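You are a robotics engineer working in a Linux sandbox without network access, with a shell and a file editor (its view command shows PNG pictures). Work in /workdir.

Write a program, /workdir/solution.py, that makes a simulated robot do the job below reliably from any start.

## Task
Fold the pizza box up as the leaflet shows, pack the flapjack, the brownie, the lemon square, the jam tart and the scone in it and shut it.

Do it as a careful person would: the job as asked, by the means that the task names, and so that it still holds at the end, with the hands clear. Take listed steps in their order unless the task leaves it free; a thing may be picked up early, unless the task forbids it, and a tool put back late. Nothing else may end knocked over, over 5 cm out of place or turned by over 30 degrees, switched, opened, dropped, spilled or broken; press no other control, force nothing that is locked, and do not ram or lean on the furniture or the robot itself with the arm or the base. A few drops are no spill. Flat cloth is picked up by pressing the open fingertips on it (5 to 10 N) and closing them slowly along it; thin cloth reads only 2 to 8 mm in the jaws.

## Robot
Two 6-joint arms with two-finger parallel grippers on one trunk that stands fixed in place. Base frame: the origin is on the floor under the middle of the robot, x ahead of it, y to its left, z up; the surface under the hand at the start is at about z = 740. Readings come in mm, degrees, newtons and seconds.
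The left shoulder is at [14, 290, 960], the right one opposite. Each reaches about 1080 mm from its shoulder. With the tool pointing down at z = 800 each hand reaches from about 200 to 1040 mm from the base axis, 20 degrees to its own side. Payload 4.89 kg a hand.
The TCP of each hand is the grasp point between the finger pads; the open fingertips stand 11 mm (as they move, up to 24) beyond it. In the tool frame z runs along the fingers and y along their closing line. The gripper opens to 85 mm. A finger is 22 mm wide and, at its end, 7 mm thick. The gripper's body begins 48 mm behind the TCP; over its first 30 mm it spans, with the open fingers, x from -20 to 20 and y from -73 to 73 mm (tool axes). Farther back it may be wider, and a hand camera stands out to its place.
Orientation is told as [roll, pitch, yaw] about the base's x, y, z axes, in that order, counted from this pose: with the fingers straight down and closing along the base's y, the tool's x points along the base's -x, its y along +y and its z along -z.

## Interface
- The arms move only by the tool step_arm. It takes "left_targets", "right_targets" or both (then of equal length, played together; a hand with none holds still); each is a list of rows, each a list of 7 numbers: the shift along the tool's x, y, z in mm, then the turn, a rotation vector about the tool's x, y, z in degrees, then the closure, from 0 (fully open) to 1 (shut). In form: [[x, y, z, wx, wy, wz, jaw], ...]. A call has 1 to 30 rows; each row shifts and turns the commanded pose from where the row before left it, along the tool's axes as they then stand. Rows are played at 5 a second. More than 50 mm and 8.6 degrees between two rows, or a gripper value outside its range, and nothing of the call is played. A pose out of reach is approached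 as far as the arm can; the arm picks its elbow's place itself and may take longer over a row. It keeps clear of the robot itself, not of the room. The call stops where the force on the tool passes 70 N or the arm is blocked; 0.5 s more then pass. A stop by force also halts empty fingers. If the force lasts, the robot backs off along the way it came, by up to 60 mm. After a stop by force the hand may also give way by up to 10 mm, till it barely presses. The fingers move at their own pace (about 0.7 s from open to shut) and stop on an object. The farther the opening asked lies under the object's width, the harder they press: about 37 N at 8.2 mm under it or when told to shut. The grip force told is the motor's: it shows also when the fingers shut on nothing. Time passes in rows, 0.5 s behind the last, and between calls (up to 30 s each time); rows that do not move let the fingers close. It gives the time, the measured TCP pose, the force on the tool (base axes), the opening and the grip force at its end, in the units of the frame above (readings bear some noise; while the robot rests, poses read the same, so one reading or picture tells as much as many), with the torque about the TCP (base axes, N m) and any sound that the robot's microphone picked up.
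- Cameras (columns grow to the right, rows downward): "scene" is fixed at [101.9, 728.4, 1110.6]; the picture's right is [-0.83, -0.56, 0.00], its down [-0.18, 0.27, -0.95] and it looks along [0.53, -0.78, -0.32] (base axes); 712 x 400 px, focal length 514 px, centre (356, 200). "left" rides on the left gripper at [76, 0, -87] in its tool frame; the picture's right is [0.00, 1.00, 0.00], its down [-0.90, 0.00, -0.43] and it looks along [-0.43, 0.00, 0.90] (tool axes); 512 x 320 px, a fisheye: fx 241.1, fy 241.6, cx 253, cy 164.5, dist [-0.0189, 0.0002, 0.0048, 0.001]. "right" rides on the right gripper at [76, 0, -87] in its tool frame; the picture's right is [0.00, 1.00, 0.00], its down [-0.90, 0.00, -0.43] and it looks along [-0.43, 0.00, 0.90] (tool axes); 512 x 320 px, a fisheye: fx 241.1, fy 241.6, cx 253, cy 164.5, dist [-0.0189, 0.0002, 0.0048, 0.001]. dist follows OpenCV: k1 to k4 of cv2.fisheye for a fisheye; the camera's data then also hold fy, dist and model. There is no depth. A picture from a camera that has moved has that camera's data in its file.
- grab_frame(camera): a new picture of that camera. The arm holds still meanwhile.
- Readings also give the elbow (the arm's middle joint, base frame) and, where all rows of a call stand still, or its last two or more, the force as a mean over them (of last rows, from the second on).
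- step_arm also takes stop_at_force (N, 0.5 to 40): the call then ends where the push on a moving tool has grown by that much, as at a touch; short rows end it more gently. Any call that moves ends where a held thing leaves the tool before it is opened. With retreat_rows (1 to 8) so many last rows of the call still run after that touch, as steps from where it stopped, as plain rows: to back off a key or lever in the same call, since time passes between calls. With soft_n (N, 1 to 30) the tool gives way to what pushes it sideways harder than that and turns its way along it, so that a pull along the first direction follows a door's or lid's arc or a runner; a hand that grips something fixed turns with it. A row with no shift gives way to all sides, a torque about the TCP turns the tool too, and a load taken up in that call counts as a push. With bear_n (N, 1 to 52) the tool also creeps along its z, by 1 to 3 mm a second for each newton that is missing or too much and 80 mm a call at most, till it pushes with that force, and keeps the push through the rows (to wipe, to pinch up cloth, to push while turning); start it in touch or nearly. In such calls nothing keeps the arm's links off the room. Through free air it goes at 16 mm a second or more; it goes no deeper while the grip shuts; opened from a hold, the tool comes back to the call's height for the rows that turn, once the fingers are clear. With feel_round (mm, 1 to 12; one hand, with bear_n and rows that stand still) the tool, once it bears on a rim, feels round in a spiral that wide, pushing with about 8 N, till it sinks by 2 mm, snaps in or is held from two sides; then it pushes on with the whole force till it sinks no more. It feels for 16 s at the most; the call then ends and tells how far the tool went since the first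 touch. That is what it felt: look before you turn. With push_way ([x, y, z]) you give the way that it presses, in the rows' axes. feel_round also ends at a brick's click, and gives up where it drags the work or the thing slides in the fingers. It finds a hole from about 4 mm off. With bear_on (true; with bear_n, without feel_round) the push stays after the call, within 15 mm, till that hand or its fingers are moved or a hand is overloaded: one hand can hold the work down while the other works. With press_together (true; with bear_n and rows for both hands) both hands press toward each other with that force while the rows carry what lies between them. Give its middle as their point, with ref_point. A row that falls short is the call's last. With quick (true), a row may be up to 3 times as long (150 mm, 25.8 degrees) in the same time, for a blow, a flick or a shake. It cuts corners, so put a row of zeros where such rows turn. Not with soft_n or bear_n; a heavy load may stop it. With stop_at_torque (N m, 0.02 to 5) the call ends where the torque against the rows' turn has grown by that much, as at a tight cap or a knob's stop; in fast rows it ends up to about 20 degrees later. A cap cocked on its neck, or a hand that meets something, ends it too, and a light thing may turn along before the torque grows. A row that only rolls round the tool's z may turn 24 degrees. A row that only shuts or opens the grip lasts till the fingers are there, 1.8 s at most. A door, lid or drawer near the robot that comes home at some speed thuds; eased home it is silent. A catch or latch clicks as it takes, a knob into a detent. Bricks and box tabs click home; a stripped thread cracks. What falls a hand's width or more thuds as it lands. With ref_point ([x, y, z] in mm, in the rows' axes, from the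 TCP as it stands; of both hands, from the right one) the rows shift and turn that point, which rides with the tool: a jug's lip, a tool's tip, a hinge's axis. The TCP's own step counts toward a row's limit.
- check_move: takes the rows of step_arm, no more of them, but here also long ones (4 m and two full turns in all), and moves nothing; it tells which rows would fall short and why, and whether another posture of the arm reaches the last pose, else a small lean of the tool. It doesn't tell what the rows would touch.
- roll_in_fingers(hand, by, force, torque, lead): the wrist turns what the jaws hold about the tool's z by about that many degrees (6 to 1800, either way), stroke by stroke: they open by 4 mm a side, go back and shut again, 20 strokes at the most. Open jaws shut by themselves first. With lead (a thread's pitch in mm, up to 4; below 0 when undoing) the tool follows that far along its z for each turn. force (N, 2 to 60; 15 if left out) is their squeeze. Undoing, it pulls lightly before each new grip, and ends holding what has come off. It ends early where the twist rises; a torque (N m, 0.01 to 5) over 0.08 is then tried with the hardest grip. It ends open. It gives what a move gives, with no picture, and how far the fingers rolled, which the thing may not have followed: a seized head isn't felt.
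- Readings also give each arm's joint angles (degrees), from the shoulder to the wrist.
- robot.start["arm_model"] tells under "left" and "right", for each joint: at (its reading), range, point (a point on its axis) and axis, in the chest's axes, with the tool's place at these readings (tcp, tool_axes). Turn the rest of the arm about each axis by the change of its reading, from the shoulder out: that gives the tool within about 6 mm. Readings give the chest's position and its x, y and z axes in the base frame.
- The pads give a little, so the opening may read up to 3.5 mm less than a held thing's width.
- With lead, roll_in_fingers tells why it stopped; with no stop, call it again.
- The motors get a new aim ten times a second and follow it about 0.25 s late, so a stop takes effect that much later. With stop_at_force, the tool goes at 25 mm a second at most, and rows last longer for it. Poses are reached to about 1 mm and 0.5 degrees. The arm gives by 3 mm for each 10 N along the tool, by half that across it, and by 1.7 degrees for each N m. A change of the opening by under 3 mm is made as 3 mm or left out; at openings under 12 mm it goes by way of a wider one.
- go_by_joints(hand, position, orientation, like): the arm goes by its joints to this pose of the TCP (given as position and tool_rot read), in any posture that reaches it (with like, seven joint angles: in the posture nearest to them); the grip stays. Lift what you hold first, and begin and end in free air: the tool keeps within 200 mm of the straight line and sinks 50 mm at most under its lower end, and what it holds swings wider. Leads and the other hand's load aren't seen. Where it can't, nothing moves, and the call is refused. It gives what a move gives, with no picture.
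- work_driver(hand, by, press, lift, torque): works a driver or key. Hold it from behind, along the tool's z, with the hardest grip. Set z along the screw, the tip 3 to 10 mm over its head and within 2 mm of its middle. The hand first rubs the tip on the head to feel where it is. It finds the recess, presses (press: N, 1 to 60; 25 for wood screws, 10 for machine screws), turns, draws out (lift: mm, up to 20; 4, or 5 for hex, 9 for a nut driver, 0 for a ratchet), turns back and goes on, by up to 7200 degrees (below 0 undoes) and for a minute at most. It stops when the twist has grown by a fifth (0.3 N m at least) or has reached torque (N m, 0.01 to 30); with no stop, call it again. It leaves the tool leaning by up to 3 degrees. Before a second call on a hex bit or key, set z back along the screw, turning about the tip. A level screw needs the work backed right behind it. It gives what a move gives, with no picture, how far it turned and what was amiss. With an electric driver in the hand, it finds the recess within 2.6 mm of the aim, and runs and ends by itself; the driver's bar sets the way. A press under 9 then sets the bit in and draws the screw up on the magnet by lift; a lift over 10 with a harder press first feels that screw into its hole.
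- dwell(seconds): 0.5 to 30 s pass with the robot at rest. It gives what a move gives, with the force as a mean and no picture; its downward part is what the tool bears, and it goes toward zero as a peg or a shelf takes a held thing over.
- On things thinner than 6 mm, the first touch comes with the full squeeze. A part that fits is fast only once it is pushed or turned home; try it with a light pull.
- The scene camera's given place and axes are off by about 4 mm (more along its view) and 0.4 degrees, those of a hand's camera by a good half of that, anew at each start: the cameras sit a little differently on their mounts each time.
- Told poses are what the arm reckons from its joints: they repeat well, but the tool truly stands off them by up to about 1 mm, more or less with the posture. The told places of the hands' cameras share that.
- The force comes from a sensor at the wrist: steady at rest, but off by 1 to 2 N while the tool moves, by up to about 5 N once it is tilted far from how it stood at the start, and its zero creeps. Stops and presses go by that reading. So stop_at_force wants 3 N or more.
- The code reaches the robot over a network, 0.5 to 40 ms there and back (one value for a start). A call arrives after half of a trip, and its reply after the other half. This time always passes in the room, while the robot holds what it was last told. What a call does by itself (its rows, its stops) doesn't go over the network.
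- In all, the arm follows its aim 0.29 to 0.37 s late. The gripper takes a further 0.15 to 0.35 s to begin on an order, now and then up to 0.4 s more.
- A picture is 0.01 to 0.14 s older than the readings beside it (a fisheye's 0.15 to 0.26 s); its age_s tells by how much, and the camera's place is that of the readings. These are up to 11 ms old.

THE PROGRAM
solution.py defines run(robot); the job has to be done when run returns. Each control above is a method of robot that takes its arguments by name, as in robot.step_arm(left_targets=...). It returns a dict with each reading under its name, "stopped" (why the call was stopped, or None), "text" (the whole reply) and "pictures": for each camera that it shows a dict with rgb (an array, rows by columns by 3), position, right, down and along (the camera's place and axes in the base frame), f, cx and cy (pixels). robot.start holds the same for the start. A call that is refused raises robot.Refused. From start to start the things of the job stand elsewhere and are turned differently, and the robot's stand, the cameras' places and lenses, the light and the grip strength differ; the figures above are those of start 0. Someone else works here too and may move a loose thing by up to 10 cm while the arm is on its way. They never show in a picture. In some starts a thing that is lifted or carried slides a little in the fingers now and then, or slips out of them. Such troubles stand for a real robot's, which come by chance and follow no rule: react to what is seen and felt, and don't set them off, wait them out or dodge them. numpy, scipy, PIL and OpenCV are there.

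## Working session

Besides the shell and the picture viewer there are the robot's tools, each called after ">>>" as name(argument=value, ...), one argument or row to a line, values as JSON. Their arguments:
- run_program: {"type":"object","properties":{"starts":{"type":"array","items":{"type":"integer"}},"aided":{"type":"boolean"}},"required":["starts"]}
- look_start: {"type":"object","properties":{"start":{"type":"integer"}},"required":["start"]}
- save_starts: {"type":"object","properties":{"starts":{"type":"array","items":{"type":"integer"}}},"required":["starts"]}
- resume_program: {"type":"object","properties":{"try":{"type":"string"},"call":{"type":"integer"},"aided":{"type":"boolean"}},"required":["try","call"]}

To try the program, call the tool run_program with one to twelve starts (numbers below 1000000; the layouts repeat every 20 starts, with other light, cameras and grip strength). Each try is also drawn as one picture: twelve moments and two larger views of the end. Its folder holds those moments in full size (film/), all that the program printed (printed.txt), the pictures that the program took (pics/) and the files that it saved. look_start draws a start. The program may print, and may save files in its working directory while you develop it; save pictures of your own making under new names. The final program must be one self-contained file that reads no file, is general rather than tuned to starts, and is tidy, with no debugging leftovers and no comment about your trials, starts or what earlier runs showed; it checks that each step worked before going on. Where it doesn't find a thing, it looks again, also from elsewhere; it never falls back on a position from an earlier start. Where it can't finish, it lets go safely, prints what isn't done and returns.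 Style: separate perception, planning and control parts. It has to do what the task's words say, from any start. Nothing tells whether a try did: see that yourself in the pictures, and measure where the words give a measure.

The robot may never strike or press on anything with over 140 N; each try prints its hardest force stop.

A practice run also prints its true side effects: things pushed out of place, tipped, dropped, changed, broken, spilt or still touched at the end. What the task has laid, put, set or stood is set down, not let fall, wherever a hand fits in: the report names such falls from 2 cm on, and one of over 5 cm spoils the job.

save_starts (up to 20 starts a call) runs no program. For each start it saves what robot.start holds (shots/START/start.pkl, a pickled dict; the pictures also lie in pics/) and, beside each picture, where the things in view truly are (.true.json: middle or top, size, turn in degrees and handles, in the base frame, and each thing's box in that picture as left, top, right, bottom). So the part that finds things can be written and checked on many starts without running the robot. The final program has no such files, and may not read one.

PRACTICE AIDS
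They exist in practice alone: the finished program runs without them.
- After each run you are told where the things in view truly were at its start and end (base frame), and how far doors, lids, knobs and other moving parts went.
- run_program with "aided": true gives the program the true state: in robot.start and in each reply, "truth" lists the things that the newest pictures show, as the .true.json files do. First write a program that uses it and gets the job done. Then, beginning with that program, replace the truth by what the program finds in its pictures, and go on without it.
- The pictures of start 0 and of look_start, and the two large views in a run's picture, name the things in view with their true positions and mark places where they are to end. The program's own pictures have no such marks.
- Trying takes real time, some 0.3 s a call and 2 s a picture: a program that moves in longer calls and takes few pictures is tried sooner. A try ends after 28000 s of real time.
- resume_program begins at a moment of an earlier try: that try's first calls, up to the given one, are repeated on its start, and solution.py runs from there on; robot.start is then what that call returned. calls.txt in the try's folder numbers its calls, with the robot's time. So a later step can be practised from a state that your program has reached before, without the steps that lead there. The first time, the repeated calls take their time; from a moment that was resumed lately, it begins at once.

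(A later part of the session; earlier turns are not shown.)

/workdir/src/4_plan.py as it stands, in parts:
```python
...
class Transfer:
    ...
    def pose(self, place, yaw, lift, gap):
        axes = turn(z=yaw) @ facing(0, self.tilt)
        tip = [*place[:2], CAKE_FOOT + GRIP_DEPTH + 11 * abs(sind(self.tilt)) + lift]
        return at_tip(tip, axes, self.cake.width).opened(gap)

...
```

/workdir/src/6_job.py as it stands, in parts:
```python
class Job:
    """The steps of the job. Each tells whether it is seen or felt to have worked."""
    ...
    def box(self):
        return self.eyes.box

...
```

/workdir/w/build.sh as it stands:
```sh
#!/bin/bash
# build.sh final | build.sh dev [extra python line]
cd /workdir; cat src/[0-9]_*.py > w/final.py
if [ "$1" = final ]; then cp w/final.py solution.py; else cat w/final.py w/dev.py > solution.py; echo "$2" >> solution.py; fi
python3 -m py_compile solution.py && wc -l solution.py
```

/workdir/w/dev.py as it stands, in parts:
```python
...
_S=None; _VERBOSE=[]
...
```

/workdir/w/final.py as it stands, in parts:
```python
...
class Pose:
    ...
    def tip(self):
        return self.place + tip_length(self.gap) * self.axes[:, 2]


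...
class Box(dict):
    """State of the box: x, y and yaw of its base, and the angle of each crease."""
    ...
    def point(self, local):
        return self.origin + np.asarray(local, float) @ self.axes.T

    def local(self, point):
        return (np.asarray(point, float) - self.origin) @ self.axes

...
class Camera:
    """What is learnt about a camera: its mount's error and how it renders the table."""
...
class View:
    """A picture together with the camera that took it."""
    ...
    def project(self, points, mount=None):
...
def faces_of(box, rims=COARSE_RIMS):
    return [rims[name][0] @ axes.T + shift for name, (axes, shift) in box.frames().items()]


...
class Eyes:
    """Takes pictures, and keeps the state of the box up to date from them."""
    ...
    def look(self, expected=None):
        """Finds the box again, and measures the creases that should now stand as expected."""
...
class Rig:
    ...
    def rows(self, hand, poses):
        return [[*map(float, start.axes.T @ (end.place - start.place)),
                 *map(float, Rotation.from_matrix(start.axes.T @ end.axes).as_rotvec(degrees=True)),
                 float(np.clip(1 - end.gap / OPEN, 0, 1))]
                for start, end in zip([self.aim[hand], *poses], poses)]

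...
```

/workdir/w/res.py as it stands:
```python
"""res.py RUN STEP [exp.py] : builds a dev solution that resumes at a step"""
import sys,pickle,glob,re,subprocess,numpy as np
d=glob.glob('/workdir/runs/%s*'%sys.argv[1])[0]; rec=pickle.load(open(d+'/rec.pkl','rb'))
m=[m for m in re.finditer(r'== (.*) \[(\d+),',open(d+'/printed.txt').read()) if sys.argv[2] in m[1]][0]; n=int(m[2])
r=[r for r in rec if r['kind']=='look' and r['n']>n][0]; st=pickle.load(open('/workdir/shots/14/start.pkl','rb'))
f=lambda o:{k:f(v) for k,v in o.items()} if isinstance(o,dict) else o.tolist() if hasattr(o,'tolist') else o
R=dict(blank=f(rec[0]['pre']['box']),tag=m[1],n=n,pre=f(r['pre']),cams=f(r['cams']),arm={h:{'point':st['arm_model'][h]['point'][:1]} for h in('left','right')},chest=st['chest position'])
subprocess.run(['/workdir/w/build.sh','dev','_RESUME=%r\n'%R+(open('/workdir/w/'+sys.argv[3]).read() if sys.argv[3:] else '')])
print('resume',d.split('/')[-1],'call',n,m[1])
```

>>> run_program(
  starts=[101,114,118],
  aided=true,
)

```text
start 101: the program ran to its end; ended at 604 s after 468 calls; force stops 0; side effects: none; picture: runs/066_start101/film.png
truly, at the start (base frame, mm): pizza box middle [445.0, 350.0, 741.0], turned 180.0 degrees; flapjack middle [421.0, -116.0, 753.0], turned 45.0 degrees; pizza box inside top [445.0, 348.0, 743.0], turned 180.0 degrees; brownie middle [491.0, -101.0, 754.0], turned 51.0 degrees; lemon square middle [500.0, -171.0, 754.0], turned 57.0 degrees; jam tart middle [569.0, -156.0, 753.0], turned 63.0 degrees; scone middle [579.0, -226.0, 754.0], turned 69.0 degrees; cake tray middle [515.0, -150.0, 746.0], turned -125.0 degrees; box leaflet middle [733.0, 233.0, 873.0], turned -92.0 degrees; pizza box lid flap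 middle [445.0, 17.0, 741.0], turned to 0.0 degrees (shut 90.0, open 0.0); pizza box left back ear middle [555.0, 234.0, 741.0], turned to 0.0 degrees (shut 90.0, open 0.0); pizza box left side middle [556.0, 350.0, 741.0], turned to 0.0 degrees (shut 90.0, open 0.0); pizza box back wall middle [445.0, 234.0, 741.0], turned to -0.0 degrees (shut 90.0, open 0.0); pizza box left lid wing middle [546.0, 120.0, 741.0], turned to 0.0 degrees (shut 90.0, open 0.0); pizza box left front ear middle [556.0, 467.0, 741.0], turned to -0.0 degrees (shut 90.0, open 0.0); pizza box lid middle [445.0, 123.0, 741.0], turned to 0.0 degrees (shut 90.0, open 0.0)
truly, at the end (base frame, mm): pizza box inside top [462.0, 254.0, 743.0], turned -177.0 degrees; pizza box wall top middle [458.0, 344.0, 790.0], turned to 79.7 degrees (shut 90.0, open 0.0); pizza box front wall middle [458.0, 347.0, 766.0], turned to 89.5 degrees (shut 90.0, open 0.0); pizza box inner wall middle [458.0, 340.0, 767.0], turned to 99.3 degrees (shut 90.0, open 0.0); pizza box lid flap middle [458.0, 334.0, 768.0], turned to 99.4 degrees (shut 90.0, open 0.0); pizza box lid middle [462.0, 251.0, 789.0], turned to 90.1 degrees (shut 90.0, open 0.0); pizza box back wall middle [467.0, 164.0, 766.0], turned to 90.5 degrees (shut 90.0, open 0.0); pizza box left lid wing middle [545.0, 258.0, 770.0], turned to 87.7 degrees (shut 90.0, open 0.0); pizza box left side middle [549.0, 260.0, 766.0], turned to 89.2 degrees (shut 90.0, open 0.0); pizza box right lid wing middle [380.0, 250.0, 770.0], turned to 87.7 degrees (shut 90.0, open 0.0); pizza box right side middle [375.0, 251.0, 766.0], turned to 89.2 degrees (shut 90.0, open 0.0); cake tray middle [515.0, -150.0, 746.0], turned -125.0 degrees; box leaflet middle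 [733.0, 233.0, 873.0], turned -92.0 degrees
truly, parts that move: pizza box lid flap turns from 90 (shut) to 0 (open) degrees: 0 at the start, 0 to 172 on the way, 99.4 at the end; pizza box left back ear turns from 90 (shut) to 0 (open) degrees: 0 at the start, -22.3 to 164 on the way, 88 at the end; pizza box left side turns from 90 (shut) to 0 (open) degrees: 0 at the start, 0 to 144.1 on the way, 89.2 at the end; pizza box back wall turns from 90 (shut) to 0 (open) degrees: -0 at the start, -0.7 to 90.5 on the way, 90.5 at the end; pizza box left lid wing turns from 90 (shut) to 0 (open) degrees: 0 at the start, 0 to 102.7 on the way, 87.7 at the end; pizza box left front ear turns from 90 (shut) to 0 (open) degrees: -0 at the start, -22.3 to 159.1 on the way, 89.6 at the end; pizza box lid turns from 90 (shut) to 0 (open) degrees: 0 at the start, 0 to 90.1 on the way, 90.1 at the end; pizza box front wall turns from 90 (shut) to 0 (open) degrees: -0 at the start, -0 to 90.6 on the way, 89.5 at the end
S 8/10 
  L 73  NS 85/87 
== turn the far front ear in [73, 113s]
  L 93  FS 79/79 FFE 85/85 
== turn the near front ear in [93, 138s]
  L 105  NS 80/81 NFE 90/86 
== crease the inner wall [105, 150s]
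  L 117  IW 18/18 
  L 124  IW 88/86 
== lift the front wall [124, 171s]
  L 135  FW 18/21 IW 88/86 
== roll the front wall over and latch it [135, 180s]
   NOTE 142 ['stopped in row 9 (left hand): the held thing left the tool; ']
   NOTE 175 ['heard: click, click']
== turn the far back ear in [178, 236s]
  L 198  FS 85/89 FBE 90/87 
== turn the near back ear in [198, 259s]
  L 210  NS 88/89 NBE 90/86 
== crease the near wing [210, 271s]
  L 230  NWg 7/9 
  L 236  NWg 46/47 
== crease the far wing [236, 301s]
  L 256  FWg 14/12 
  L 262  FWg 45/46 
== crease the flap [262, 328s]
  L 282  F 10/12 
  L 289  F 101/102 
== raise the back wall and the lid [289, 365s]
   CHECK right hand would fall short: row 6, 7, 8, 9, 10, 11, 12 (row 6: joint 3 at its end (1 is at the shoulder); short by 6.0 mm and 2.0 degrees; another posture of the arm reaches the last pose)
  L 305  BW 11/-0 L 5/7 
  L 315  BW 38/-0 L 37/28 FWg 38/38 NWg 42/38 
== push the box to where both hands can work on it [315, 411s]
== pack the flapjack [327, 422s]
  C 345 flapj r14 [ 4.1 -1.8] 0.69
   hold 34.1/1.1 0.69   hold 34.1/1.4 0.59== pack the brownie [352, 454s]
  C 363 brown r14 [-5.3  2.4] 0.49
   hold 39.5/1.5 0.49   hold 39.5/1.8 0.63== pack the lemon square [370, 478s]
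   NOTE 378 ['stopped in row 1 (right hand): the held thing left the tool; ']
  C 384 lemon r14 [ 3.7 -3.1] 0.71
   hold 36.9/2.0 0.71  C 387 lemon r14 [ 4.2 -2.1] 0.65
   hold 36.9/2.1 0.65== pack the jam tart [391, 507s]
   hold 42.4/1.7 0.78   hold 42.4/2.4 0.69== pack the scone [409, 531s]
  C 420 scone r14 [ 4.1 -1.5] 0.66
   hold 42.1/1.5 0.66  C 423 scone r14 [ 5.  -0.2] 0.60
   hold 42.1/1.9 0.6== see that all cakes lie in the box [427, 556s]
== tuck the wings in [435, 564s]
  L 439  BW 36/40 L 30/25 FWg 37/38 NWg 41/38 
  L 445  BW 39/40 L 25/25 FWg 36/38 NWg 45/38 
  L 452  BW 66/39 L 57/51 FWg 54/103 NWg 98/99 
  L 460  BW 90/90 L 72/72 FWg 79/87 NWg 85/87 
== press the lid shut [460, 591s]
  L 468  BW 90/90 L 89/90 FWg 79/88 
The box is folded, packed and shut.
END 468 604s X=462 Y=255 Y=3 FW=90 WT=80 IW=99 BW=90 L=90 F=99 FS=89 FFE=90 FBE=88 FWg=88 NS=89 NFE=90 NBE=90 NWg=88
  cakes [ 1.  1. 12.] [46. 31. 13.] [-50.  29.  13.] [ 48. -35.  12.] [-49. -35.  13.]
  pose err mean [ 0.2 -0.2  0.2] sd [0.7 1.  0.3]

start 114: the program ran to its end; ended at 706 s after 537 calls; force stops 0; side effects: none; picture: runs/066_start114/film.png
truly, at the start (base frame, mm): pizza box middle [445.0, 200.0, 741.0], turned -180.0 degrees; flapjack middle [381.0, -394.0, 753.0], turned 111.0 degrees; pizza box inside top [445.0, 198.0, 743.0], turned -180.0 degrees; brownie middle [395.0, -324.0, 754.0], turned 117.0 degrees; lemon square middle [463.0, -345.0, 754.0], turned 123.0 degrees; jam tart middle [478.0, -276.0, 753.0], turned 129.0 degrees; scone middle [546.0, -296.0, 754.0], turned 135.0 degrees; box leaflet middle [730.0, 49.0, 873.0], turned -89.0 degrees; pizza box left back ear middle [555.0, 85.0, 741.0], turned to 0.0 degrees (shut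 90.0, open 0.0); pizza box left lid wing middle [546.0, -30.0, 741.0], turned to 0.0 degrees (shut 90.0, open 0.0); pizza box back wall middle [445.0, 84.0, 741.0], turned to -0.0 degrees (shut 90.0, open 0.0); pizza box left side middle [556.0, 200.0, 741.0], turned to 0.0 degrees (shut 90.0, open 0.0); pizza box lid middle [445.0, -26.0, 741.0], turned to 0.0 degrees (shut 90.0, open 0.0); cake tray middle [450.0, -322.0, 746.0], turned -59.0 degrees; pizza box lid flap middle [445.0, -132.0, 741.0], turned to 0.0 degrees (shut 90.0, open 0.0); pizza box right back ear middle [335.0, 85.0, 741.0], turned to 0.0 degrees (shut 90.0, open 0.0)
truly, at the end (base frame, mm): pizza box inside top [456.0, 204.0, 743.0], turned -177.0 degrees; pizza box wall top middle [452.0, 294.0, 790.0], turned to 81.2 degrees (shut 90.0, open 0.0); pizza box front wall middle [451.0, 297.0, 766.0], turned to 89.5 degrees (shut 90.0, open 0.0); pizza box inner wall middle [452.0, 290.0, 767.0], turned to 97.8 degrees (shut 90.0, open 0.0); pizza box lid flap middle [452.0, 283.0, 769.0], turned to 101.9 degrees (shut 90.0, open 0.0); pizza box lid middle [456.0, 201.0, 789.0], turned to 90.0 degrees (shut 90.0, open 0.0); pizza box back wall middle [460.0, 114.0, 766.0], turned to 90.5 degrees (shut 90.0, open 0.0); pizza box left side middle [542.0, 209.0, 766.0], turned to 89.2 degrees (shut 90.0, open 0.0); pizza box right lid wing middle [373.0, 200.0, 770.0], turned to 87.7 degrees (shut 90.0, open 0.0); box leaflet middle [730.0, 49.0, 873.0], turned -89.0 degrees; pizza box right side middle [369.0, 202.0, 766.0], turned to 89.2 degrees (shut 90.0, open 0.0); cake tray middle [450.0, -322.0, 746.0], turned -59.0 degrees
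truly, parts that move: pizza box left back ear turns from 90 (shut) to 0 (open) degrees: 0 at the start, -23.8 to 163.8 on the way, 90 at the end; pizza box left lid wing turns from 90 (shut) to 0 (open) degrees: 0 at the start, 0 to 101.1 on the way, 87.7 at the end; pizza box back wall turns from 90 (shut) to 0 (open) degrees: -0 at the start, -1.6 to 90.7 on the way, 90.5 at the end; pizza box left side turns from 90 (shut) to 0 (open) degrees: 0 at the start, 0 to 144.6 on the way, 89.2 at the end; pizza box lid turns from 90 (shut) to 0 (open) degrees: 0 at the start, 0 to 90 on the way, 90 at the end; pizza box lid flap turns from 90 (shut) to 0 (open) degrees: 0 at the start, 0 to 172 on the way, 101.9 at the end; pizza box right back ear turns from 90 (shut) to 0 (open) degrees: 0 at the start, -25.7 to 164.1 on the way, 90 at the end; pizza box front wall turns from 90 (shut) to 0 (open) degrees: -0 at the start, -0 to 90.6 on the way, 89.5 at the end
== crease the inner wall [105, 153s]
  L 117  IW 16/16 
  L 124  IW 90/86 
== lift the front wall [124, 175s]
  L 135  FW 20/21 IW 88/85 
== roll the front wall over and latch it [135, 185s]
Could not roll the front wall over and latch it at this go.
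   NOTE 199 ['heard: click, click']
== turn the far back ear in [202, 284s]
  L 222 e[-0.8  3.1  0.6] FS 86/89 FBE 86/87 
== turn the near back ear in [222, 307s]
  L 234 e[-0.6  3.2  0.6] NS 89/89 NBE 90/87 
== crease the near wing [234, 319s]
  L 254  NWg 6/9 
  L 260  NWg 43/46 
== crease the far wing [260, 350s]
  L 280  FWg -1/12 
Could not crease the far wing at this go.
  L 292  FWg 33/19 
  L 299  FWg 31/17 
  L 306  FWg -1/16 
Could not crease the far wing at this go.
  L 318  FWg 32/20 
  L 325  FWg 0/17 
  L 331  FWg 48/45 
== crease the flap [331, 423s]
  L 351 e[-0.3  3.1 -0.3] F 11/13 
  L 358  F 100/102 
== raise the back wall and the lid [358, 460s]
   CHECK every row is in reach
  L 373  BW 6/3 L 11/15 
  L 383  BW 41/46 L 31/28 FWg 38/37 NWg 41/37 
== push the box to where both hands can work on it [383, 507s]
== pack the flapjack [383, 507s]
   hold 33.5/2.1 0.71  C 404 flapj r14 [-1.6  4.2] 0.63
   hold 33.5/1.9 0.63== pack the brownie [408, 537s]
   hold 39.1/2.4 0.73   hold 39.1/2.5 0.63== pack the lemon square [426, 564s]
   hold 37.2/2.5 0.64   hold 37.2/2.7 0.7== pack the jam tart [446, 593s]
   NOTE 452 ["stopped in row 6 (right hand): the force on the tool changed by as much as was asked; the commanded pose now lies on the row's line, as far along as t"]
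Could not pack the jam tart at this go: the fingers met something beside the jam tart.
   hold 42.8/1.8 0.76  C 474 jam t r14 [5.3 9. ] 0.67
   hold 42.8/1.2 0.67== pack the scone [478, 632s]
   hold 41.2/2.0 0.66  C 492 scone r14 [4.8 3. ] 0.69
   hold 41.2/2.1 0.69== see that all cakes lie in the box [496, 657s]
== tuck the wings in [504, 666s]
  L 508  BW 42/45 L 30/28 FWg 36/37 NWg 41/37 
  L 514 e[-0.7  3.3  0.5] BW 44/45 L 29/28 FWg 36/37 NWg 41/37 
  L 521  BW 68/45 L 54/48 FWg 12/101 NWg 97/99 
  L 529  BW 89/90 L 72/72 FBE 82/90 FWg 83/87 NBE 83/90 NWg 86/87 
== press the lid shut [529, 692s]
  L 537  BW 88/90 L 94/90 FBE 82/90 NBE 83/90 
The box is folded, packed and shut.
END 537 706s X=455 Y=205 Y=3 FW=90 WT=81 IW=98 BW=90 L=90 F=102 FS=89 FFE=90 FBE=90 FWg=88 NS=89 NFE=90 NBE=90 NWg=88
  cakes [-1. -1. 12.] [45. 32. 13.] [-46.  32.  13.] [ 47. -34.  12.] [-47. -32.  13.]
  pose err mean [-0.2  2.2 -0.1] sd [0.5 0.7 0.4]

start 118: the program ran to its end; ended at 629 s after 481 calls; force stops 0; side effects: none; picture: runs/066_start118/film.png
truly, at the start (base frame, mm): pizza box middle [545.0, 350.0, 741.0], turned 180.0 degrees; flapjack middle [659.0, -134.0, 753.0], turned -97.0 degrees; pizza box inside top [545.0, 348.0, 743.0], turned 180.0 degrees; brownie middle [614.0, -189.0, 754.0], turned -91.0 degrees; lemon square middle [563.0, -139.0, 754.0], turned -85.0 degrees; jam tart middle [518.0, -194.0, 753.0], turned -79.0 degrees; scone middle [467.0, -144.0, 754.0], turned -73.0 degrees; pizza box back wall middle [545.0, 234.0, 741.0], turned to -0.0 degrees (shut 90.0, open 0.0); pizza box lid middle [545.0, 123.0, 741.0], turned to 0.0 degrees (shut 90.0, open 0.0); pizza box right back ear middle [435.0, 234.0, 741.0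], turned to 0.0 degrees (shut 90.0, open 0.0); pizza box right lid wing middle [444.0, 120.0, 741.0], turned to 0.0 degrees (shut 90.0, open 0.0); pizza box left back ear middle [655.0, 234.0, 741.0], turned to 0.0 degrees (shut 90.0, open 0.0); cake tray middle [564.0, -165.0, 746.0], turned 93.0 degrees; pizza box left lid wing middle [646.0, 120.0, 741.0], turned to 0.0 degrees (shut 90.0, open 0.0); pizza box right side middle [434.0, 350.0, 741.0], turned to 0.0 degrees (shut 90.0, open 0.0); pizza box lid flap middle [545.0, 17.0, 741.0], turned to 0.0 degrees (shut 90.0, open 0.0)
truly, at the end (base frame, mm): pizza box inside top [560.0, 253.0, 743.0], turned 177.0 degrees; pizza box wall top middle [565.0, 343.0, 790.0], turned to 81.9 degrees (shut 90.0, open 0.0); pizza box front wall middle [565.0, 346.0, 766.0], turned to 89.5 degrees (shut 90.0, open 0.0); pizza box inner wall middle [564.0, 339.0, 767.0], turned to 97.1 degrees (shut 90.0, open 0.0); pizza box lid flap middle [564.0, 333.0, 769.0], turned to 100.5 degrees (shut 90.0, open 0.0); pizza box lid middle [560.0, 250.0, 789.0], turned to 89.8 degrees (shut 90.0, open 0.0); pizza box back wall middle [555.0, 163.0, 766.0], turned to 90.5 degrees (shut 90.0, open 0.0); pizza box left lid wing middle [642.0, 249.0, 770.0], turned to 87.7 degrees (shut 90.0, open 0.0); pizza box left side middle [646.0, 250.0, 766.0], turned to 89.1 degrees (shut 90.0, open 0.0); pizza box right lid wing middle [477.0, 258.0, 770.0], turned to 87.6 degrees (shut 90.0, open 0.0); pizza box right side middle [473.0, 259.0, 766.0], turned to 89.1 degrees (shut 90.0, open 0.0); cake tray middle [564.0, -165.0, 746.0], turned 93.0 degrees; box leaflet middle [833.0, 230.0, 873.0], turned -90.0 degrees
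truly, parts that move: pizza box back wall turns from 90 (shut) to 0 (open) degrees: -0 at the start, -0.2 to 90.5 on the way, 90.5 at the end; pizza box lid turns from 90 (shut) to 0 (open) degrees: 0 at the start, 0 to 89.8 on the way, 89.8 at the end; pizza box right back ear turns from 90 (shut) to 0 (open) degrees: 0 at the start, -19.7 to 165.4 on the way, 89.6 at the end; pizza box right lid wing turns from 90 (shut) to 0 (open) degrees: 0 at the start, 0 to 99.4 on the way, 87.6 at the end; pizza box left back ear turns from 90 (shut) to 0 (open) degrees: 0 at the start, -24.5 to 160.8 on the way, 88.1 at the end; pizza box left lid wing turns from 90 (shut) to 0 (open) degrees: 0 at the start, 0 to 108.2 on the way, 87.7 at the end; pizza box right side turns from 90 (shut) to 0 (open) degrees: 0 at the start, 0 to 143.1 on the way, 89.1 at the end; pizza box lid flap turns from 90 (shut) to 0 (open) degrees: 0 at the start, 0 to 172 on the way, 100.5 at the end
the inner wall [105, 152s]
  L 117  IW 15/16 
  L 124  IW 87/86 
== lift the front wall [124, 173s]
  L 135  FW 22/21 IW 85/85 
== roll the front wall over and latch it [135, 184s]
   NOTE 142 ['stopped in row 11 (left hand): the held thing left the tool; ']
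   NOTE 156 ['heard: click, click']
== turn the far back ear in [158, 221s]
  L 178  FS 87/89 FBE 87/85 
== turn the near back ear in [178, 243s]
  L 190  NS 88/89 NBE 90/88 
== crease the near wing [190, 256s]
  L 210  NWg 5/7 
Could not crease the near wing at this go.
  L 222  NWg 11/14 
  L 228  NWg 42/44 
  L 235  NWg 45/47 
== crease the far wing [235, 304s]
  L 255 e[-3.1 -0.3  0.3] FWg 11/13 
  L 261  FWg 50/48 
== crease the flap [261, 331s]
  L 281  F 11/12 
  L 288  F 101/102 
== raise the back wall and the lid [288, 369s]
   CHECK right hand would fall short: row 6, 7, 8, 9, 10, 11, 12, 13 (row 6: joint 3 at its end (1 is at the shoulder); short by 33.0 mm and 9.0 degrees; another posture of the arm reaches the last pose)
   CHECK right hand would fall short: row 7, 8, 9, 10, 11, 12 (row 7: joint 3 at its end (1 is at the shoulder); short by 19.0 mm and 5.0 degrees; another posture of the arm reaches the last pose)
  L 305  BW 15/-0 L -0/2 
  L 315  BW 42/-0 L 32/28 FWg 39/39 NWg 39/39 
== push the box to where both hands can work on it [315, 417s]
== pack the flapjack [327, 428s]
   hold 33.6/1.5 0.65   hold 33.6/1.6 0.61== pack the brownie [352, 460s]
   hold 39.2/2.0 0.71   hold 39.2/1.1 0.65== pack the lemon square [370, 485s]
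   hold 36.0/2.8 0.63   hold 36.0/3.3 0.7== pack the jam tart [390, 513s]
  C 394 jam t r20 None
   hold 42.4/1.4 0.75   hold 42.4/1.7 0.66== pack the scone [418, 548s]
   NOTE 426 ['stopped in row 1 (right hand): the held thing left the tool; ']
  C 432 scone r14 None
   hold 40.0/1.5 None  C 435 scone r14 None
   hold 40.0/2.4 None== see that all cakes lie in the box [439, 577s]
== tuck the wings in [447, 585s]
  L 451  BW 34/39 L 31/25 FWg 38/39 NWg 42/39 
  L 457  BW 37/39 L 26/25 F 93/100 FWg 38/39 NWg 30/39 
  L 464  BW 65/39 L 56/50 FWg 64/108 NWg 96/97 
  L 472  BW 90/90 L 63/65 FWg 84/87 NWg 84/87 
== press the lid shut [472, 613s]
  L 481  BW 89/90 L 89/90 NWg 79/88 
The box is folded, packed and shut.
END 481 629s X=560 Y=254 Y=-3 FW=90 WT=82 IW=97 BW=90 L=90 F=100 FS=89 FFE=90 FBE=88 FWg=88 NS=89 NFE=90 NBE=90 NWg=88
  cakes [-1. -2. 12.] [44. 31. 13.] [-49.  30.  13.] [ 47. -35.  12.] [-47. -35.  13.]
  pose err mean [-1.5 -0.2  0. ] sd [0.7 0.9 0.3]
```

View /workdir/runs/066_start101/film.png

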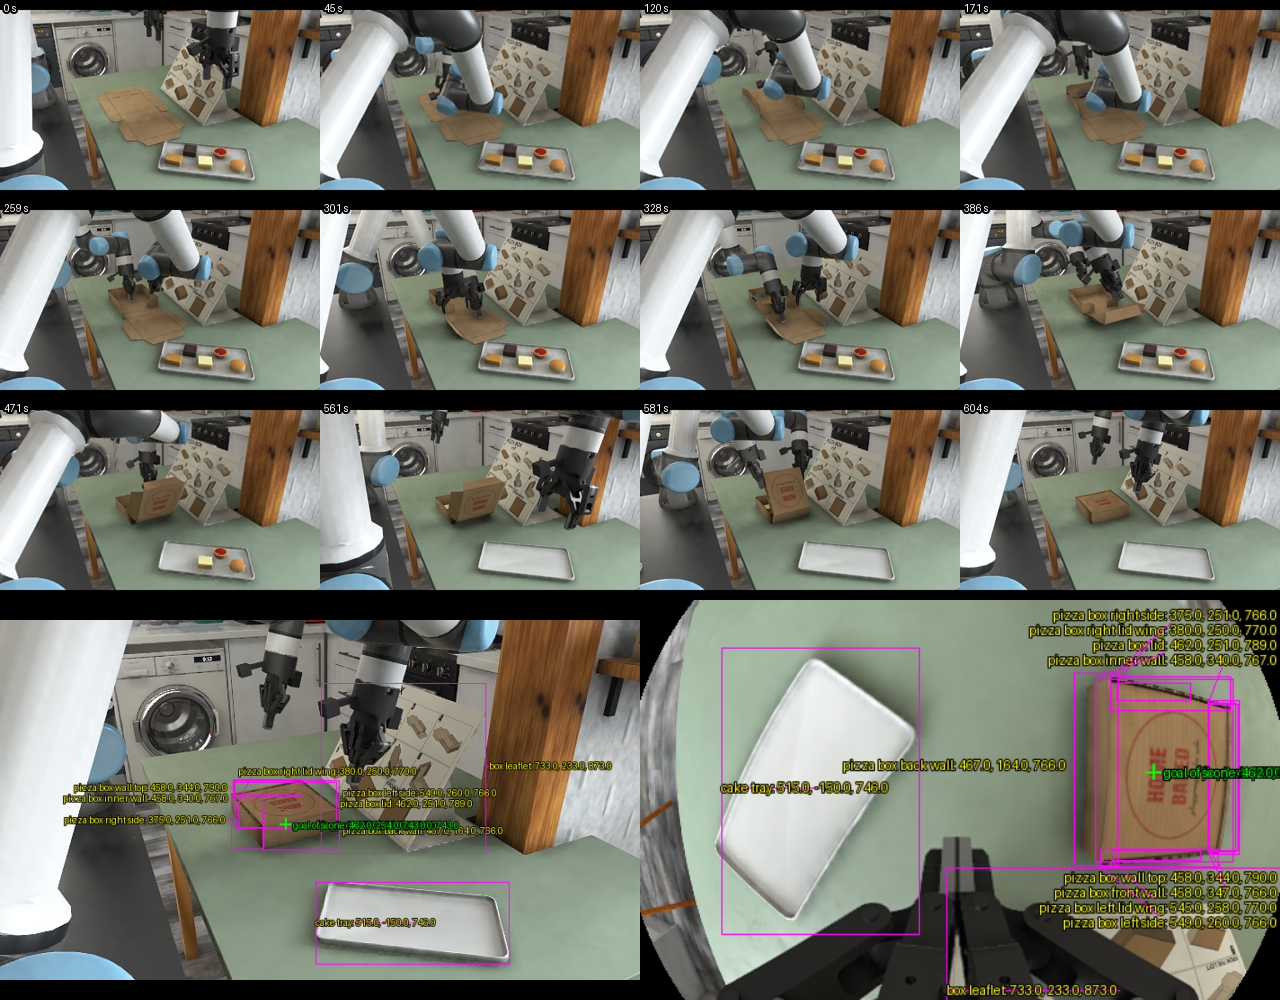

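```bash
cd /workdir; cp -r src w/src_066; cat src/1_see.py; ls runs/066_start114 runs/066_start114/film
```

```text
# ======================================================================================
# Perception
# ======================================================================================

CARD_OVER_TABLE = 0.4       # by how much the card's colour is usually warmer than the table's
DARK = 45                   # below this green level a pixel's colour tells nothing


@dataclass
class Camera:
    """What is learnt about a camera: its mount's error and how it renders the table."""
    mount: np.ndarray = field(default_factory=lambda: np.zeros(6))
    table_warmth: float = 0.0
    table_greenness: float = 0.0
    card_warmth: float = CARD_OVER_TABLE


def sample(image, pixels):
    """Values of an image at pixel places (any shape by 2); zero outside of it."""
    flat = pixels.reshape(pixels.shape[0], -1, 2).astype(np.float32)
    values = cv2.remap(image, flat, None, cv2.INTER_LINEAR)
    return values.reshape(pixels.shape[:-1] + image.shape[2:])


def warmth(rgb):
    return np.log((rgb[..., 0] + 2) / (rgb[..., 2] + 2))


def greenness(rgb):
    return np.log((rgb[..., 1] + 2) ** 2 / ((rgb[..., 0] + 2) * (rgb[..., 2] + 2)))


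class View:
    """A picture together with the camera that took it."""

    def __init__(self, name, picture, camera):
        self.name, self.camera, self.lens = name, camera, picture
        self.rgb = np.asarray(picture["rgb"], np.float32)
        self.smooth = cv2.GaussianBlur(self.rgb, (0, 0), 1.0)
        self.place = np.asarray(picture["position"], float)
        self.axes = np.column_stack([picture[key] for key in ("right", "down", "along")])
        self.clipped = np.mean(self.rgb.min(-1) > 245) > 0.06

    def project(self, points, mount=None):
        mount = self.camera.mount if mount is None else mount
        x, y, z = np.moveaxis((points - self.place) @ (self.axes @ turn(*mount[3:])) - mount[:3], -1, 0)
        if self.lens.get("model") == "fisheye":
            radius = np.hypot(x, y) + 1e-9
            angle = np.minimum(np.arctan2(radius, z), 1.7)
            scale = angle * np.polyval([*self.lens["dist"][::-1], 1], angle ** 2) / radius
        else:
            scale = 1 / np.maximum(z, 1.0)
        return np.stack([self.lens["f"] * scale * x + self.lens["cx"],
                         self.lens.get("fy", self.lens["f"]) * scale * y + self.lens["cy"]], -1)

    def cardness(self, rgb):
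        """+1 where a colour is the card's, -1 where it is the table's, 0 where neither."""
        known = self.camera
        level = (warmth(rgb) - known.table_warmth) / (known.card_warmth - known.table_warmth)
        is_card = (level > 0.55) & (level < 2.5)
        is_table = (level < 0.4) & (greenness(rgb) > known.table_greenness - 0.13)
        return (rgb[..., 1] > DARK) * (1.0 * is_card - is_table)

    def draw(self, faces, shrink=1):
        """Mask of the picture that flat faces, given by their rims, would cover."""
        mask = np.zeros((self.rgb.shape[0] // shrink, self.rgb.shape[1] // shrink), np.uint8)
        pixels = (self.project(np.concatenate(faces)) + 0.5) / shrink - 0.5
        corners = np.round(np.clip(pixels, -2000, 2000) * 16).astype(np.int32)
        for rim in np.split(corners, np.cumsum([len(face) for face in faces[:-1]])):
            cv2.fillPoly(mask, [rim], 1, shift=4)
        return mask


def table_grid(x_range, y_range, pitch, z=TABLE):
    x, y = np.meshgrid(np.arange(*x_range, pitch), np.arange(*y_range, pitch), indexing="ij")
    return np.stack([x, y, np.full(x.shape, z)], -1).astype(float)


# ---- the box -------------------------------------------------------------------------

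def rim_of(outline, spacing):
    """Points all round an outline, its corners among them, and its direction at each."""
    corners = np.column_stack([outline, np.full(len(outline), CARD / 2)])
    points, ways = [], []
    for start, end in zip(corners, np.roll(corners, -1, 0)):
        length = np.linalg.norm(end - start)
        count = max(1, round(length / spacing))
        points += [start + (end - start) * i / count for i in range(count)]
        ways += [(end - start) / length * (i > 0) for i in range(count)]
    return np.array(points), np.array(ways)


FINE_RIMS = {name: rim_of(panel.outline, 4.0) for name, panel in PANELS.items()}
COARSE_RIMS = {name: rim_of(panel.outline, 30.0) for name, panel in PANELS.items()}


def faces_of(box, rims=COARSE_RIMS):
    return [rims[name][0] @ axes.T + shift for name, (axes, shift) in box.frames().items()]


def find_blank(views):
    """Where the flat blank lies on the table, roughly, or None if it doesn't show."""
    pitch, radius = 5.0, 58
    grid = table_grid((0, 1100), (-700, 800), pitch)
    within_reach = (np.abs(grid[..., 0] - 520) < 220) & (np.abs(grid[..., 1]) < 500)
    evidence = np.zeros(grid.shape[:2], np.float32)
    for view in views:
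        rgb = sample(view.smooth, view.project(grid))
        lit = within_reach & (rgb[..., 1] > DARK)
        if lit.any():
            view.camera.table_warmth = np.percentile(warmth(rgb[lit]), 15)
            view.camera.card_warmth = view.camera.table_warmth + CARD_OVER_TABLE
            evidence += view.cardness(rgb)
    flat = Box.fromkeys(PLACEMENT + CREASES, 0.0)
    middle = np.array([0.0, -80.0, 0.0])
    best_score, best = 0.35, None
    for yaw in range(-180, 180, 4):
        box = flat.but({"yaw": yaw})
        shape = np.zeros((2 * radius + 1,) * 2, np.uint8)
        for face in faces_of(box):
            corners = (face - box.point(middle))[:, 1::-1] / pitch + radius
            cv2.fillPoly(shape, [np.round(corners * 16).astype(np.int32)], 1, shift=4)
        pattern = 2.0 * shape - cv2.dilate(shape, np.ones((9, 9), np.uint8))
        scores = cv2.matchTemplate(np.clip(evidence, -1, 1), pattern.astype(np.float32), cv2.TM_CCORR)
        row, column = np.unravel_index(scores.argmax(), scores.shape)
        if scores.max() / np.abs(pattern).sum() > best_score:
            best_score = scores.max() / np.abs(pattern).sum()
            x, y, _ = grid[row + radius, column + radius] - box.axes @ middle
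            best = box.but({"x": x, "y": y})
    return best


def learn_colours(views, box):
    """Sets each camera's colours of card and table from the blank and its surroundings."""
    for camera in {id(view.camera): view.camera for view in views}.values():
        card, table = [], []
        for view in (view for view in views if view.camera is camera):
            mask, lit = view.draw(faces_of(box)), view.smooth[..., 1] > DARK
            around = cv2.dilate(mask, np.ones((31, 31))) - cv2.dilate(mask, np.ones((11, 11)))
            card.append(view.smooth[lit & (cv2.erode(mask, np.ones((7, 7))) > 0)])
            table.append(view.smooth[lit & (around > 0)])
        card, table = np.concatenate(card), np.concatenate(table)
        if min(len(card), len(table)) > 300:
            camera.card_warmth = np.median(warmth(card))
            camera.table_warmth = np.median(warmth(table))
            camera.table_greenness = np.median(greenness(table))


def search_box(views, box, loose):
    """Moves the box, and swings the loose creases, till the model best covers the card."""
    shrink = 2
    evidence = [cv2.resize(view.cardness(view.smooth).astype(np.float32), None, fx=1 / shrink,
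                           fy=1 / shrink, interpolation=cv2.INTER_AREA) for view in views]

    def cover(state):
        faces = faces_of(state)
        return sum(float(e[view.draw(faces, shrink) > 0].sum()) for view, e in zip(views, evidence))

    def best_of(states):
        scores = [cover(state) for state in states]
        return states[int(np.argmax(scores))] if max(scores) > scores[0] + 25 else states[0]

    def slide(state):
        for step in (24, 12, 6):
            for _ in range(8):
                moves = [("x", step), ("y", step), ("yaw", step / 3)]
                better = best_of([state] + [state.but({key: state[key] + sign * size})
                                            for key, size in moves for sign in (-1, 1)])
                if better is state:
                    break
                state = better
        return state

    box = slide(box)
    for name in loose:
        box = best_of([box] + [box.but({name: angle}) for angle in range(0, 121, 10)])
    return slide(box) if loose else box


def match_edges(view, box, reach):
    """Pairs the model's silhouette with the picture's card-to-table edges near it.

    Gives the indices of the rim points, the picture's normals there and how far along
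    its normal each point ought to show.
    """
    frames = box.frames()
    points = np.concatenate(faces_of(box, FINE_RIMS))
    ways = np.concatenate([FINE_RIMS[name][1] @ axes.T for name, (axes, _) in frames.items()])
    thick = np.concatenate([np.tile(axes[:, 2], (len(FINE_RIMS[name][0]), 1))
                            for name, (axes, _) in frames.items()])
    pixels = view.project(points)
    tangents = view.project(points + ways) - pixels
    lengths = np.linalg.norm(tangents, axis=1)
    normals = tangents[:, ::-1] * [1, -1] / np.maximum(lengths, 1e-9)[:, None]
    mask = view.draw(faces_of(box))
    normals[sample(mask, pixels + 3 * normals) > 0] *= -1
    bulge = np.abs(np.sum((view.project(points + thick * CARD / 2) - pixels) * normals, 1))
    probes = pixels[:, None] + np.array([-2.5, 2.5, 5.0])[:, None] * normals[:, None]
    index = np.flatnonzero((lengths > 0.25) & np.all(sample(mask, probes) == [1, 0, 0], 1))
    if not len(index):
        return index, normals[index], np.zeros(0)
    pixels, normals, bulge = pixels[index], normals[index], bulge[index]

    steps = np.arange(-reach - 3, reach + 3.1, 0.5)
    line = pixels[:, None] + (bulge[:, None] + steps)[..., None] * normals[:, None]
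    sharp, smooth = sample(view.rgb, line), sample(view.smooth, line)
    inside, outside = smooth[:, :-13], smooth[:, 13:]
    ratio = (inside + outside)[..., 0] / ((inside + outside)[..., 2] + 1e-6)
    before, after = (part[..., 0] - ratio * part[..., 2] for part in (sharp[:, 6:-7], sharp[:, 7:-6]))
    contrast = (warmth(inside) - warmth(outside)) / (view.camera.card_warmth - view.camera.table_warmth)
    is_edge = ((before > 0) & (after <= 0) & (contrast > 0.5)
               & (view.cardness(inside) > 0) & (view.cardness(outside) < 0))
    offsets = np.where(is_edge, steps[6:-7] + 0.5 * before / np.maximum(before - after, 1e-6), np.inf)
    offsets = offsets[np.arange(len(index)), np.abs(offsets).argmin(1)]
    found = np.isfinite(offsets)
    return index[found], normals[found], (np.sum(pixels * normals, 1) + bulge + offsets)[found]


def fit_box(views, start, expected, spread, calibrate=False):
    """Fits the box to the card's edges in the views, weighed against what is expected.

    `spread` tells how far each value may be off the expected one. With `calibrate` the
    cameras' mounts are fitted too. Gives the box and how far each value may still be off.
    """
    keys, box = list(spread), start
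    cameras = list({view.name: view.camera for view in views}.items()) if calibrate else []
    sigmas = [spread[key] for key in keys]
    for name, _ in cameras:
        sigmas += [5, 5, 10, 0.5, 0.5, 0.5] if name == "scene" else [2.5, 2.5, 3.5, 0.3, 0.3, 0.3]
    for reach in (14, 10, 6, 4, 3, 3):
        normal_matrix = np.diag(np.power(sigmas, -2.0))
        drift = [box[key] - expected[key] for key in keys] + [v for _, c in cameras for v in c.mount]
        gradient = -normal_matrix @ drift
        points = np.concatenate(faces_of(box, FINE_RIMS))
        nudged = np.array([np.concatenate(faces_of(box.but({key: box[key] + 0.1}), FINE_RIMS)) for key in keys])
        for view in views:
            index, normals, wanted = match_edges(view, box, reach)
            shown = np.sum(view.project(points[index]) * normals, -1)
            columns = list(np.sum(view.project(nudged[:, index]) * normals, -1))
            for name, camera in cameras:
                columns += [np.sum(view.project(points[index], camera.mount + nudge) * normals, -1)
                            if name == view.name else shown for nudge in 0.1 * np.eye(6)]
            slopes = (np.array(columns) - shown) / 0.1
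            weights = 0.5 / (1 + ((wanted - shown) / (reach / 3)) ** 2) ** 2
            normal_matrix += (slopes * weights) @ slopes.T
            gradient += (slopes * weights) @ (wanted - shown)
        step = np.linalg.solve(normal_matrix, gradient)
        box = box.but({key: box[key] + change for key, change in zip(keys, step)})
        for (_, camera), change in zip(cameras, step[len(keys):].reshape(-1, 6)):
            camera.mount = camera.mount + change
    return box, dict(zip(keys, np.sqrt(np.diag(np.linalg.inv(normal_matrix)))))


runs/066_start114:
calls.txt
film
film.png
pics
printed.txt
rec.pkl
solution.py

runs/066_start114/film:
00_0s.png
01_75s.png
02_140s.png
03_235s.png
04_327s.png
05_370s.png
06_423s.png
07_466s.png
08_534s.png
09_662s.png
10_674s.png
11_706s.png
```

```bash
cd /workdir; sed -n '136,202p' runs/066_start114/calls.txt | cut -c1-170 | head -80; cat w/pc.py w/pd.py
```

```text
136 186.9 s step_arm
137 187.9 s dwell
138 187.9 s grab_frame
139 187.9 s grab_frame
140 187.9 s grab_frame
141 191.2 s step_arm
142 195.3 s step_arm
143 197.8 s step_arm
144 199.6 s step_arm
145 203.5 s step_arm
146 205.0 s step_arm
147 206.3 s step_arm
148 207.4 s step_arm
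149 208.5 s step_arm
150 209.6 s step_arm
151 210.7 s step_arm
152 211.8 s step_arm
153 212.9 s step_arm
154 214.0 s step_arm
155 214.9 s step_arm
156 216.4 s step_arm
157 217.7 s step_arm
158 218.8 s step_arm
159 219.9 s step_arm
160 221.0 s step_arm
161 222.1 s step_arm
162 223.2 s step_arm
163 224.3 s step_arm
164 225.4 s step_arm
165 226.3 s step_arm
166 227.8 s step_arm
167 229.1 s step_arm
168 230.2 s step_arm
169 231.3 s step_arm
170 232.4 s step_arm
171 233.5 s step_arm
172 234.6 s step_arm
173 235.7 s step_arm
174 236.8 s step_arm
175 237.7 s step_arm
176 239.1 s step_arm
177 242.6 s step_arm
178 244.4 s step_arm
179 246.2 s step_arm
180 251.8 s step_arm
181 253.0 s step_arm
182 254.0 s dwell
183 254.0 s grab_frame
184 254.0 s grab_frame
185 254.0 s grab_frame
186 257.2 s step_arm
187 262.1 s step_arm
188 264.6 s step_arm
189 265.7 s step_arm
190 269.6 s step_arm
191 271.1 s step_arm
192 272.4 s step_arm
193 273.5 s step_arm
194 274.6 s step_arm
195 275.7 s step_arm
196 276.8 s step_arm
197 277.9 s step_arm
198 279.0 s step_arm
199 280.1 s step_arm
200 281.2 s step_arm
201 282.5 s step_arm
202 284.2 s step_arm
import sys,pickle,glob,numpy as np,cv2
exec(open('/workdir/w/final.py').read())
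def load(run): return pickle.load(open(glob.glob('/workdir/runs/%s*/rec.pkl'%run)[0],'rb'))
def mkview(name,pics,cam):
    p=dict(pics[name]); p['rgb']=cv2.imdecode(p['rgb'],1); return View(name,p,Camera(**cam))
def cakerecs(run):
    for r in load(run):
        if r['kind']=='cake': r['view']=mkview(r['name'],r['pics'],r['cam']); r['cake']=[c for c in CAKES if c.name==r['args'][0]][0]; yield r
def stats(v,p):
    rgb=sample(v.smooth,v.project(np.array(p)+table_grid((-9,10),(-9,10),3,0))); k=v.camera
    return 'lev %.0f warm %.2f green %.2f (card %.2f)'%(np.median(rgb[...,1]),np.median(warmth(rgb))-k.table_warmth,np.median(greenness(rgb))-k.table_greenness,k.card_warmth-k.table_warmth)
if __name__=='__main__':
    ims=[]
    for r in cakerecs(sys.argv[1]):
        if r['n'] in map(int,sys.argv[2:]) and r['truth']:
            v=r['view']; c=np.array(r['truth']['centre'])+[0,0,9.5]; print(r['n'],r['args'][0],stats(v,c))
            if not ims or ims[-1][0]!=r['n']: ims.append((r['n'],v.rgb))
    cv2.imwrite('t.png',np.hstack([i for _,i in ims])[...,::-1])
from pc import *
for run in sys.argv[1:]:
  last=None
  for r in cakerecs(run):
    if not r['truth']: continue
    v=r['view']; k=r['cake']; s=find_cake(v,k,*r['args'][1:]); c=np.array(r['truth']['centre'],float); q=v.project(c); vis=20<q[0]<490 and 20<q[1]<205 and np.abs(c-r['args'][1])[:2].max()<r['args'][2]
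    if s is None and not vis: continue
    e=None if s is None else (s.place-c)[:2]
    print('%d%s:%s'%(r['n'],k.name[0],'MISS' if s is None else '%.0f,%.0f|%s|%d'%(*e,'' if k.round else '%.0f'%wrap(s.yaw-r['truth']['yaw'],k.symmetry),100*s.score)+'!'*int(np.abs(e).max()>5)),end=' ')
  print()
```

```bash
cd /workdir/w; ls; cat > rv.py <<'E'
"""rv.py RUN n [n..]: draw truth (green) / estimate (red) model over the pictures of looks"""
import sys,pickle,glob,numpy as np,cv2
exec(open('/workdir/w/final.py').read())
def load(run): return pickle.load(open(glob.glob('/workdir/runs/%s*'%run)[0]+'/rec.pkl','rb'))
def views(r):
    out=[]
    for k,p in r['pics'].items():
        c=Camera(); c.__dict__.update(r['cams'][k] if 'cams' in r else r['cam'])
        out.append(View(k,{**p,'rgb':cv2.imdecode(p['rgb'],1)},c))
    return out
def redo(r):
    e=Eyes(None); vs=views(r); e.views=lambda *a:vs; p=r['pre']; e.box=Box(p['box']); e.assumed=dict(p['assumed']); e.slack=dict(p['slack'])
    return e.look(p['expected']),vs
def over(v,boxes):
    im=np.clip(v.rgb,0,255).astype(np.uint8)[...,::-1].copy()
    for b,c in boxes:
        for f in faces_of(b): cv2.polylines(im,[np.round(np.clip(v.project(f),-3000,3000)*16).astype(np.int32)],True,c,1,cv2.LINE_AA,4)
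    return cv2.resize(im,(round(im.shape[1]*320/im.shape[0]),320))
if __name__=='__main__':
    rec=load(sys.argv[1]); rows=[]
    for n in map(int,sys.argv[2:]):
        r=[r for r in rec if r['n']==n and r['kind']=='look'][0]; b,vs=redo(r)
        print(n,{k:round(b[k],1) for k in r['pre']['expected'] or {}})
        rows.append(np.hstack([over(v,[(b,(0,0,255))]) for v in vs]))
    cv2.imwrite('t.png',np.vstack(rows))
E
python3 rv.py 066_start114 280 292 331
```

```text
a.py
b.py
build.sh
c1.py
c2.py
cam.py
ctl.py
d1.py
dev.py
dry.py
e1.py
e10.py
e11.py
e12.py
e13.py
e14.py
e15.py
e16.py
e2.py
e3.py
e4.py
e5.py
e6.py
e7.py
e8.py
e9.py
fake.py
final.py
fold.py
kin.py
leaf.png
lib0.py
lib1.py
m.py
mk.sh
p1.py
p2.py
p3.py
pc.py
pd.py
q1.py
q2.py
res.py
sc0.png
sc1.png
src_066
t.png
top.png
v3.py
x.py
280 {'far wing': np.float64(-0.9)}
292 {'far wing': np.float64(32.7)}
331 {'far wing': np.float64(47.8)}
```

View /workdir/w/t.png

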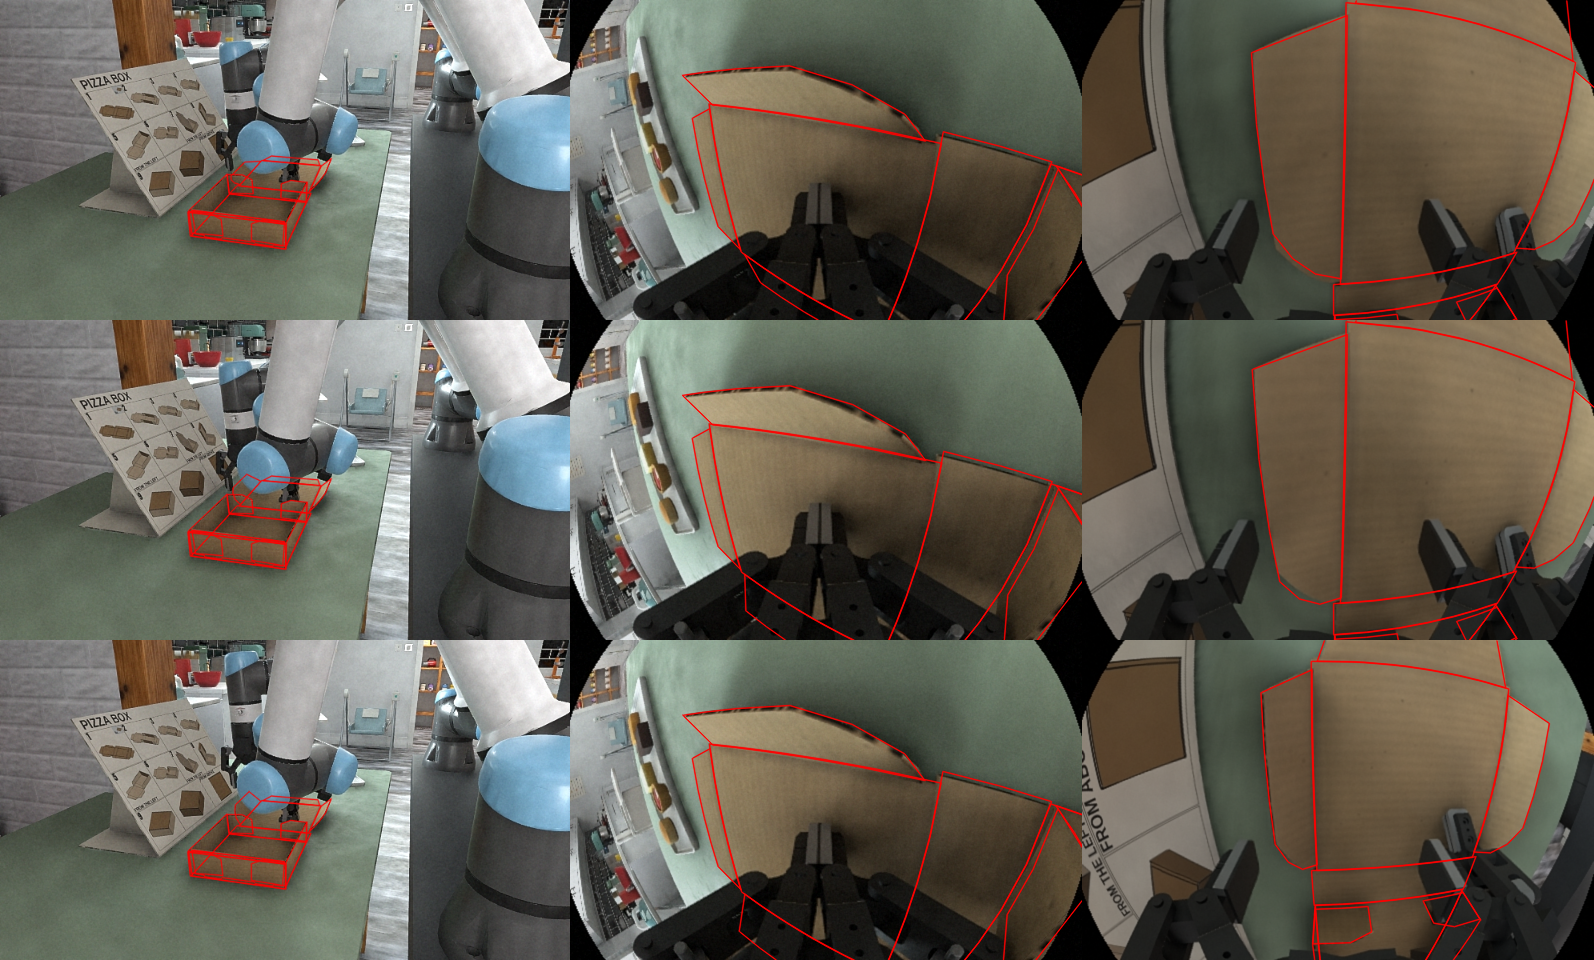

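```bash
cd /workdir/w; cat > x.py <<'E'
_TRACE=30; _TRACEZ=80; _STOP='far back ear'; _ONCE=True
_pt=Job.press_tabs
def _dpt(self,y):
    t=_S.box(); print('press y',y,'true',t.local(self.box.point([52,y,50])),'left',t.local(self.rig.pose('left').tip), {k:round(t[k]) for k in ('front wall','wall top','inner wall','far side','near side','far front ear','near front ear')})
    r=_pt(self,y); return r
Job.press_tabs=_dpt
_go=Job.go
def _dgo(self,hand,*p,**k):
    r=_go(self,hand,*p,**k)
    if hand=='right' and 45<p[-1].tip[2]<47: self.eyes.views()
    return r
Job.go=_dgo
E
python3 res.py 066_start114 "latch" x.py
```

```text
1624 solution.py
resume 066_start114 call 135 roll the front wall over and latch it
```

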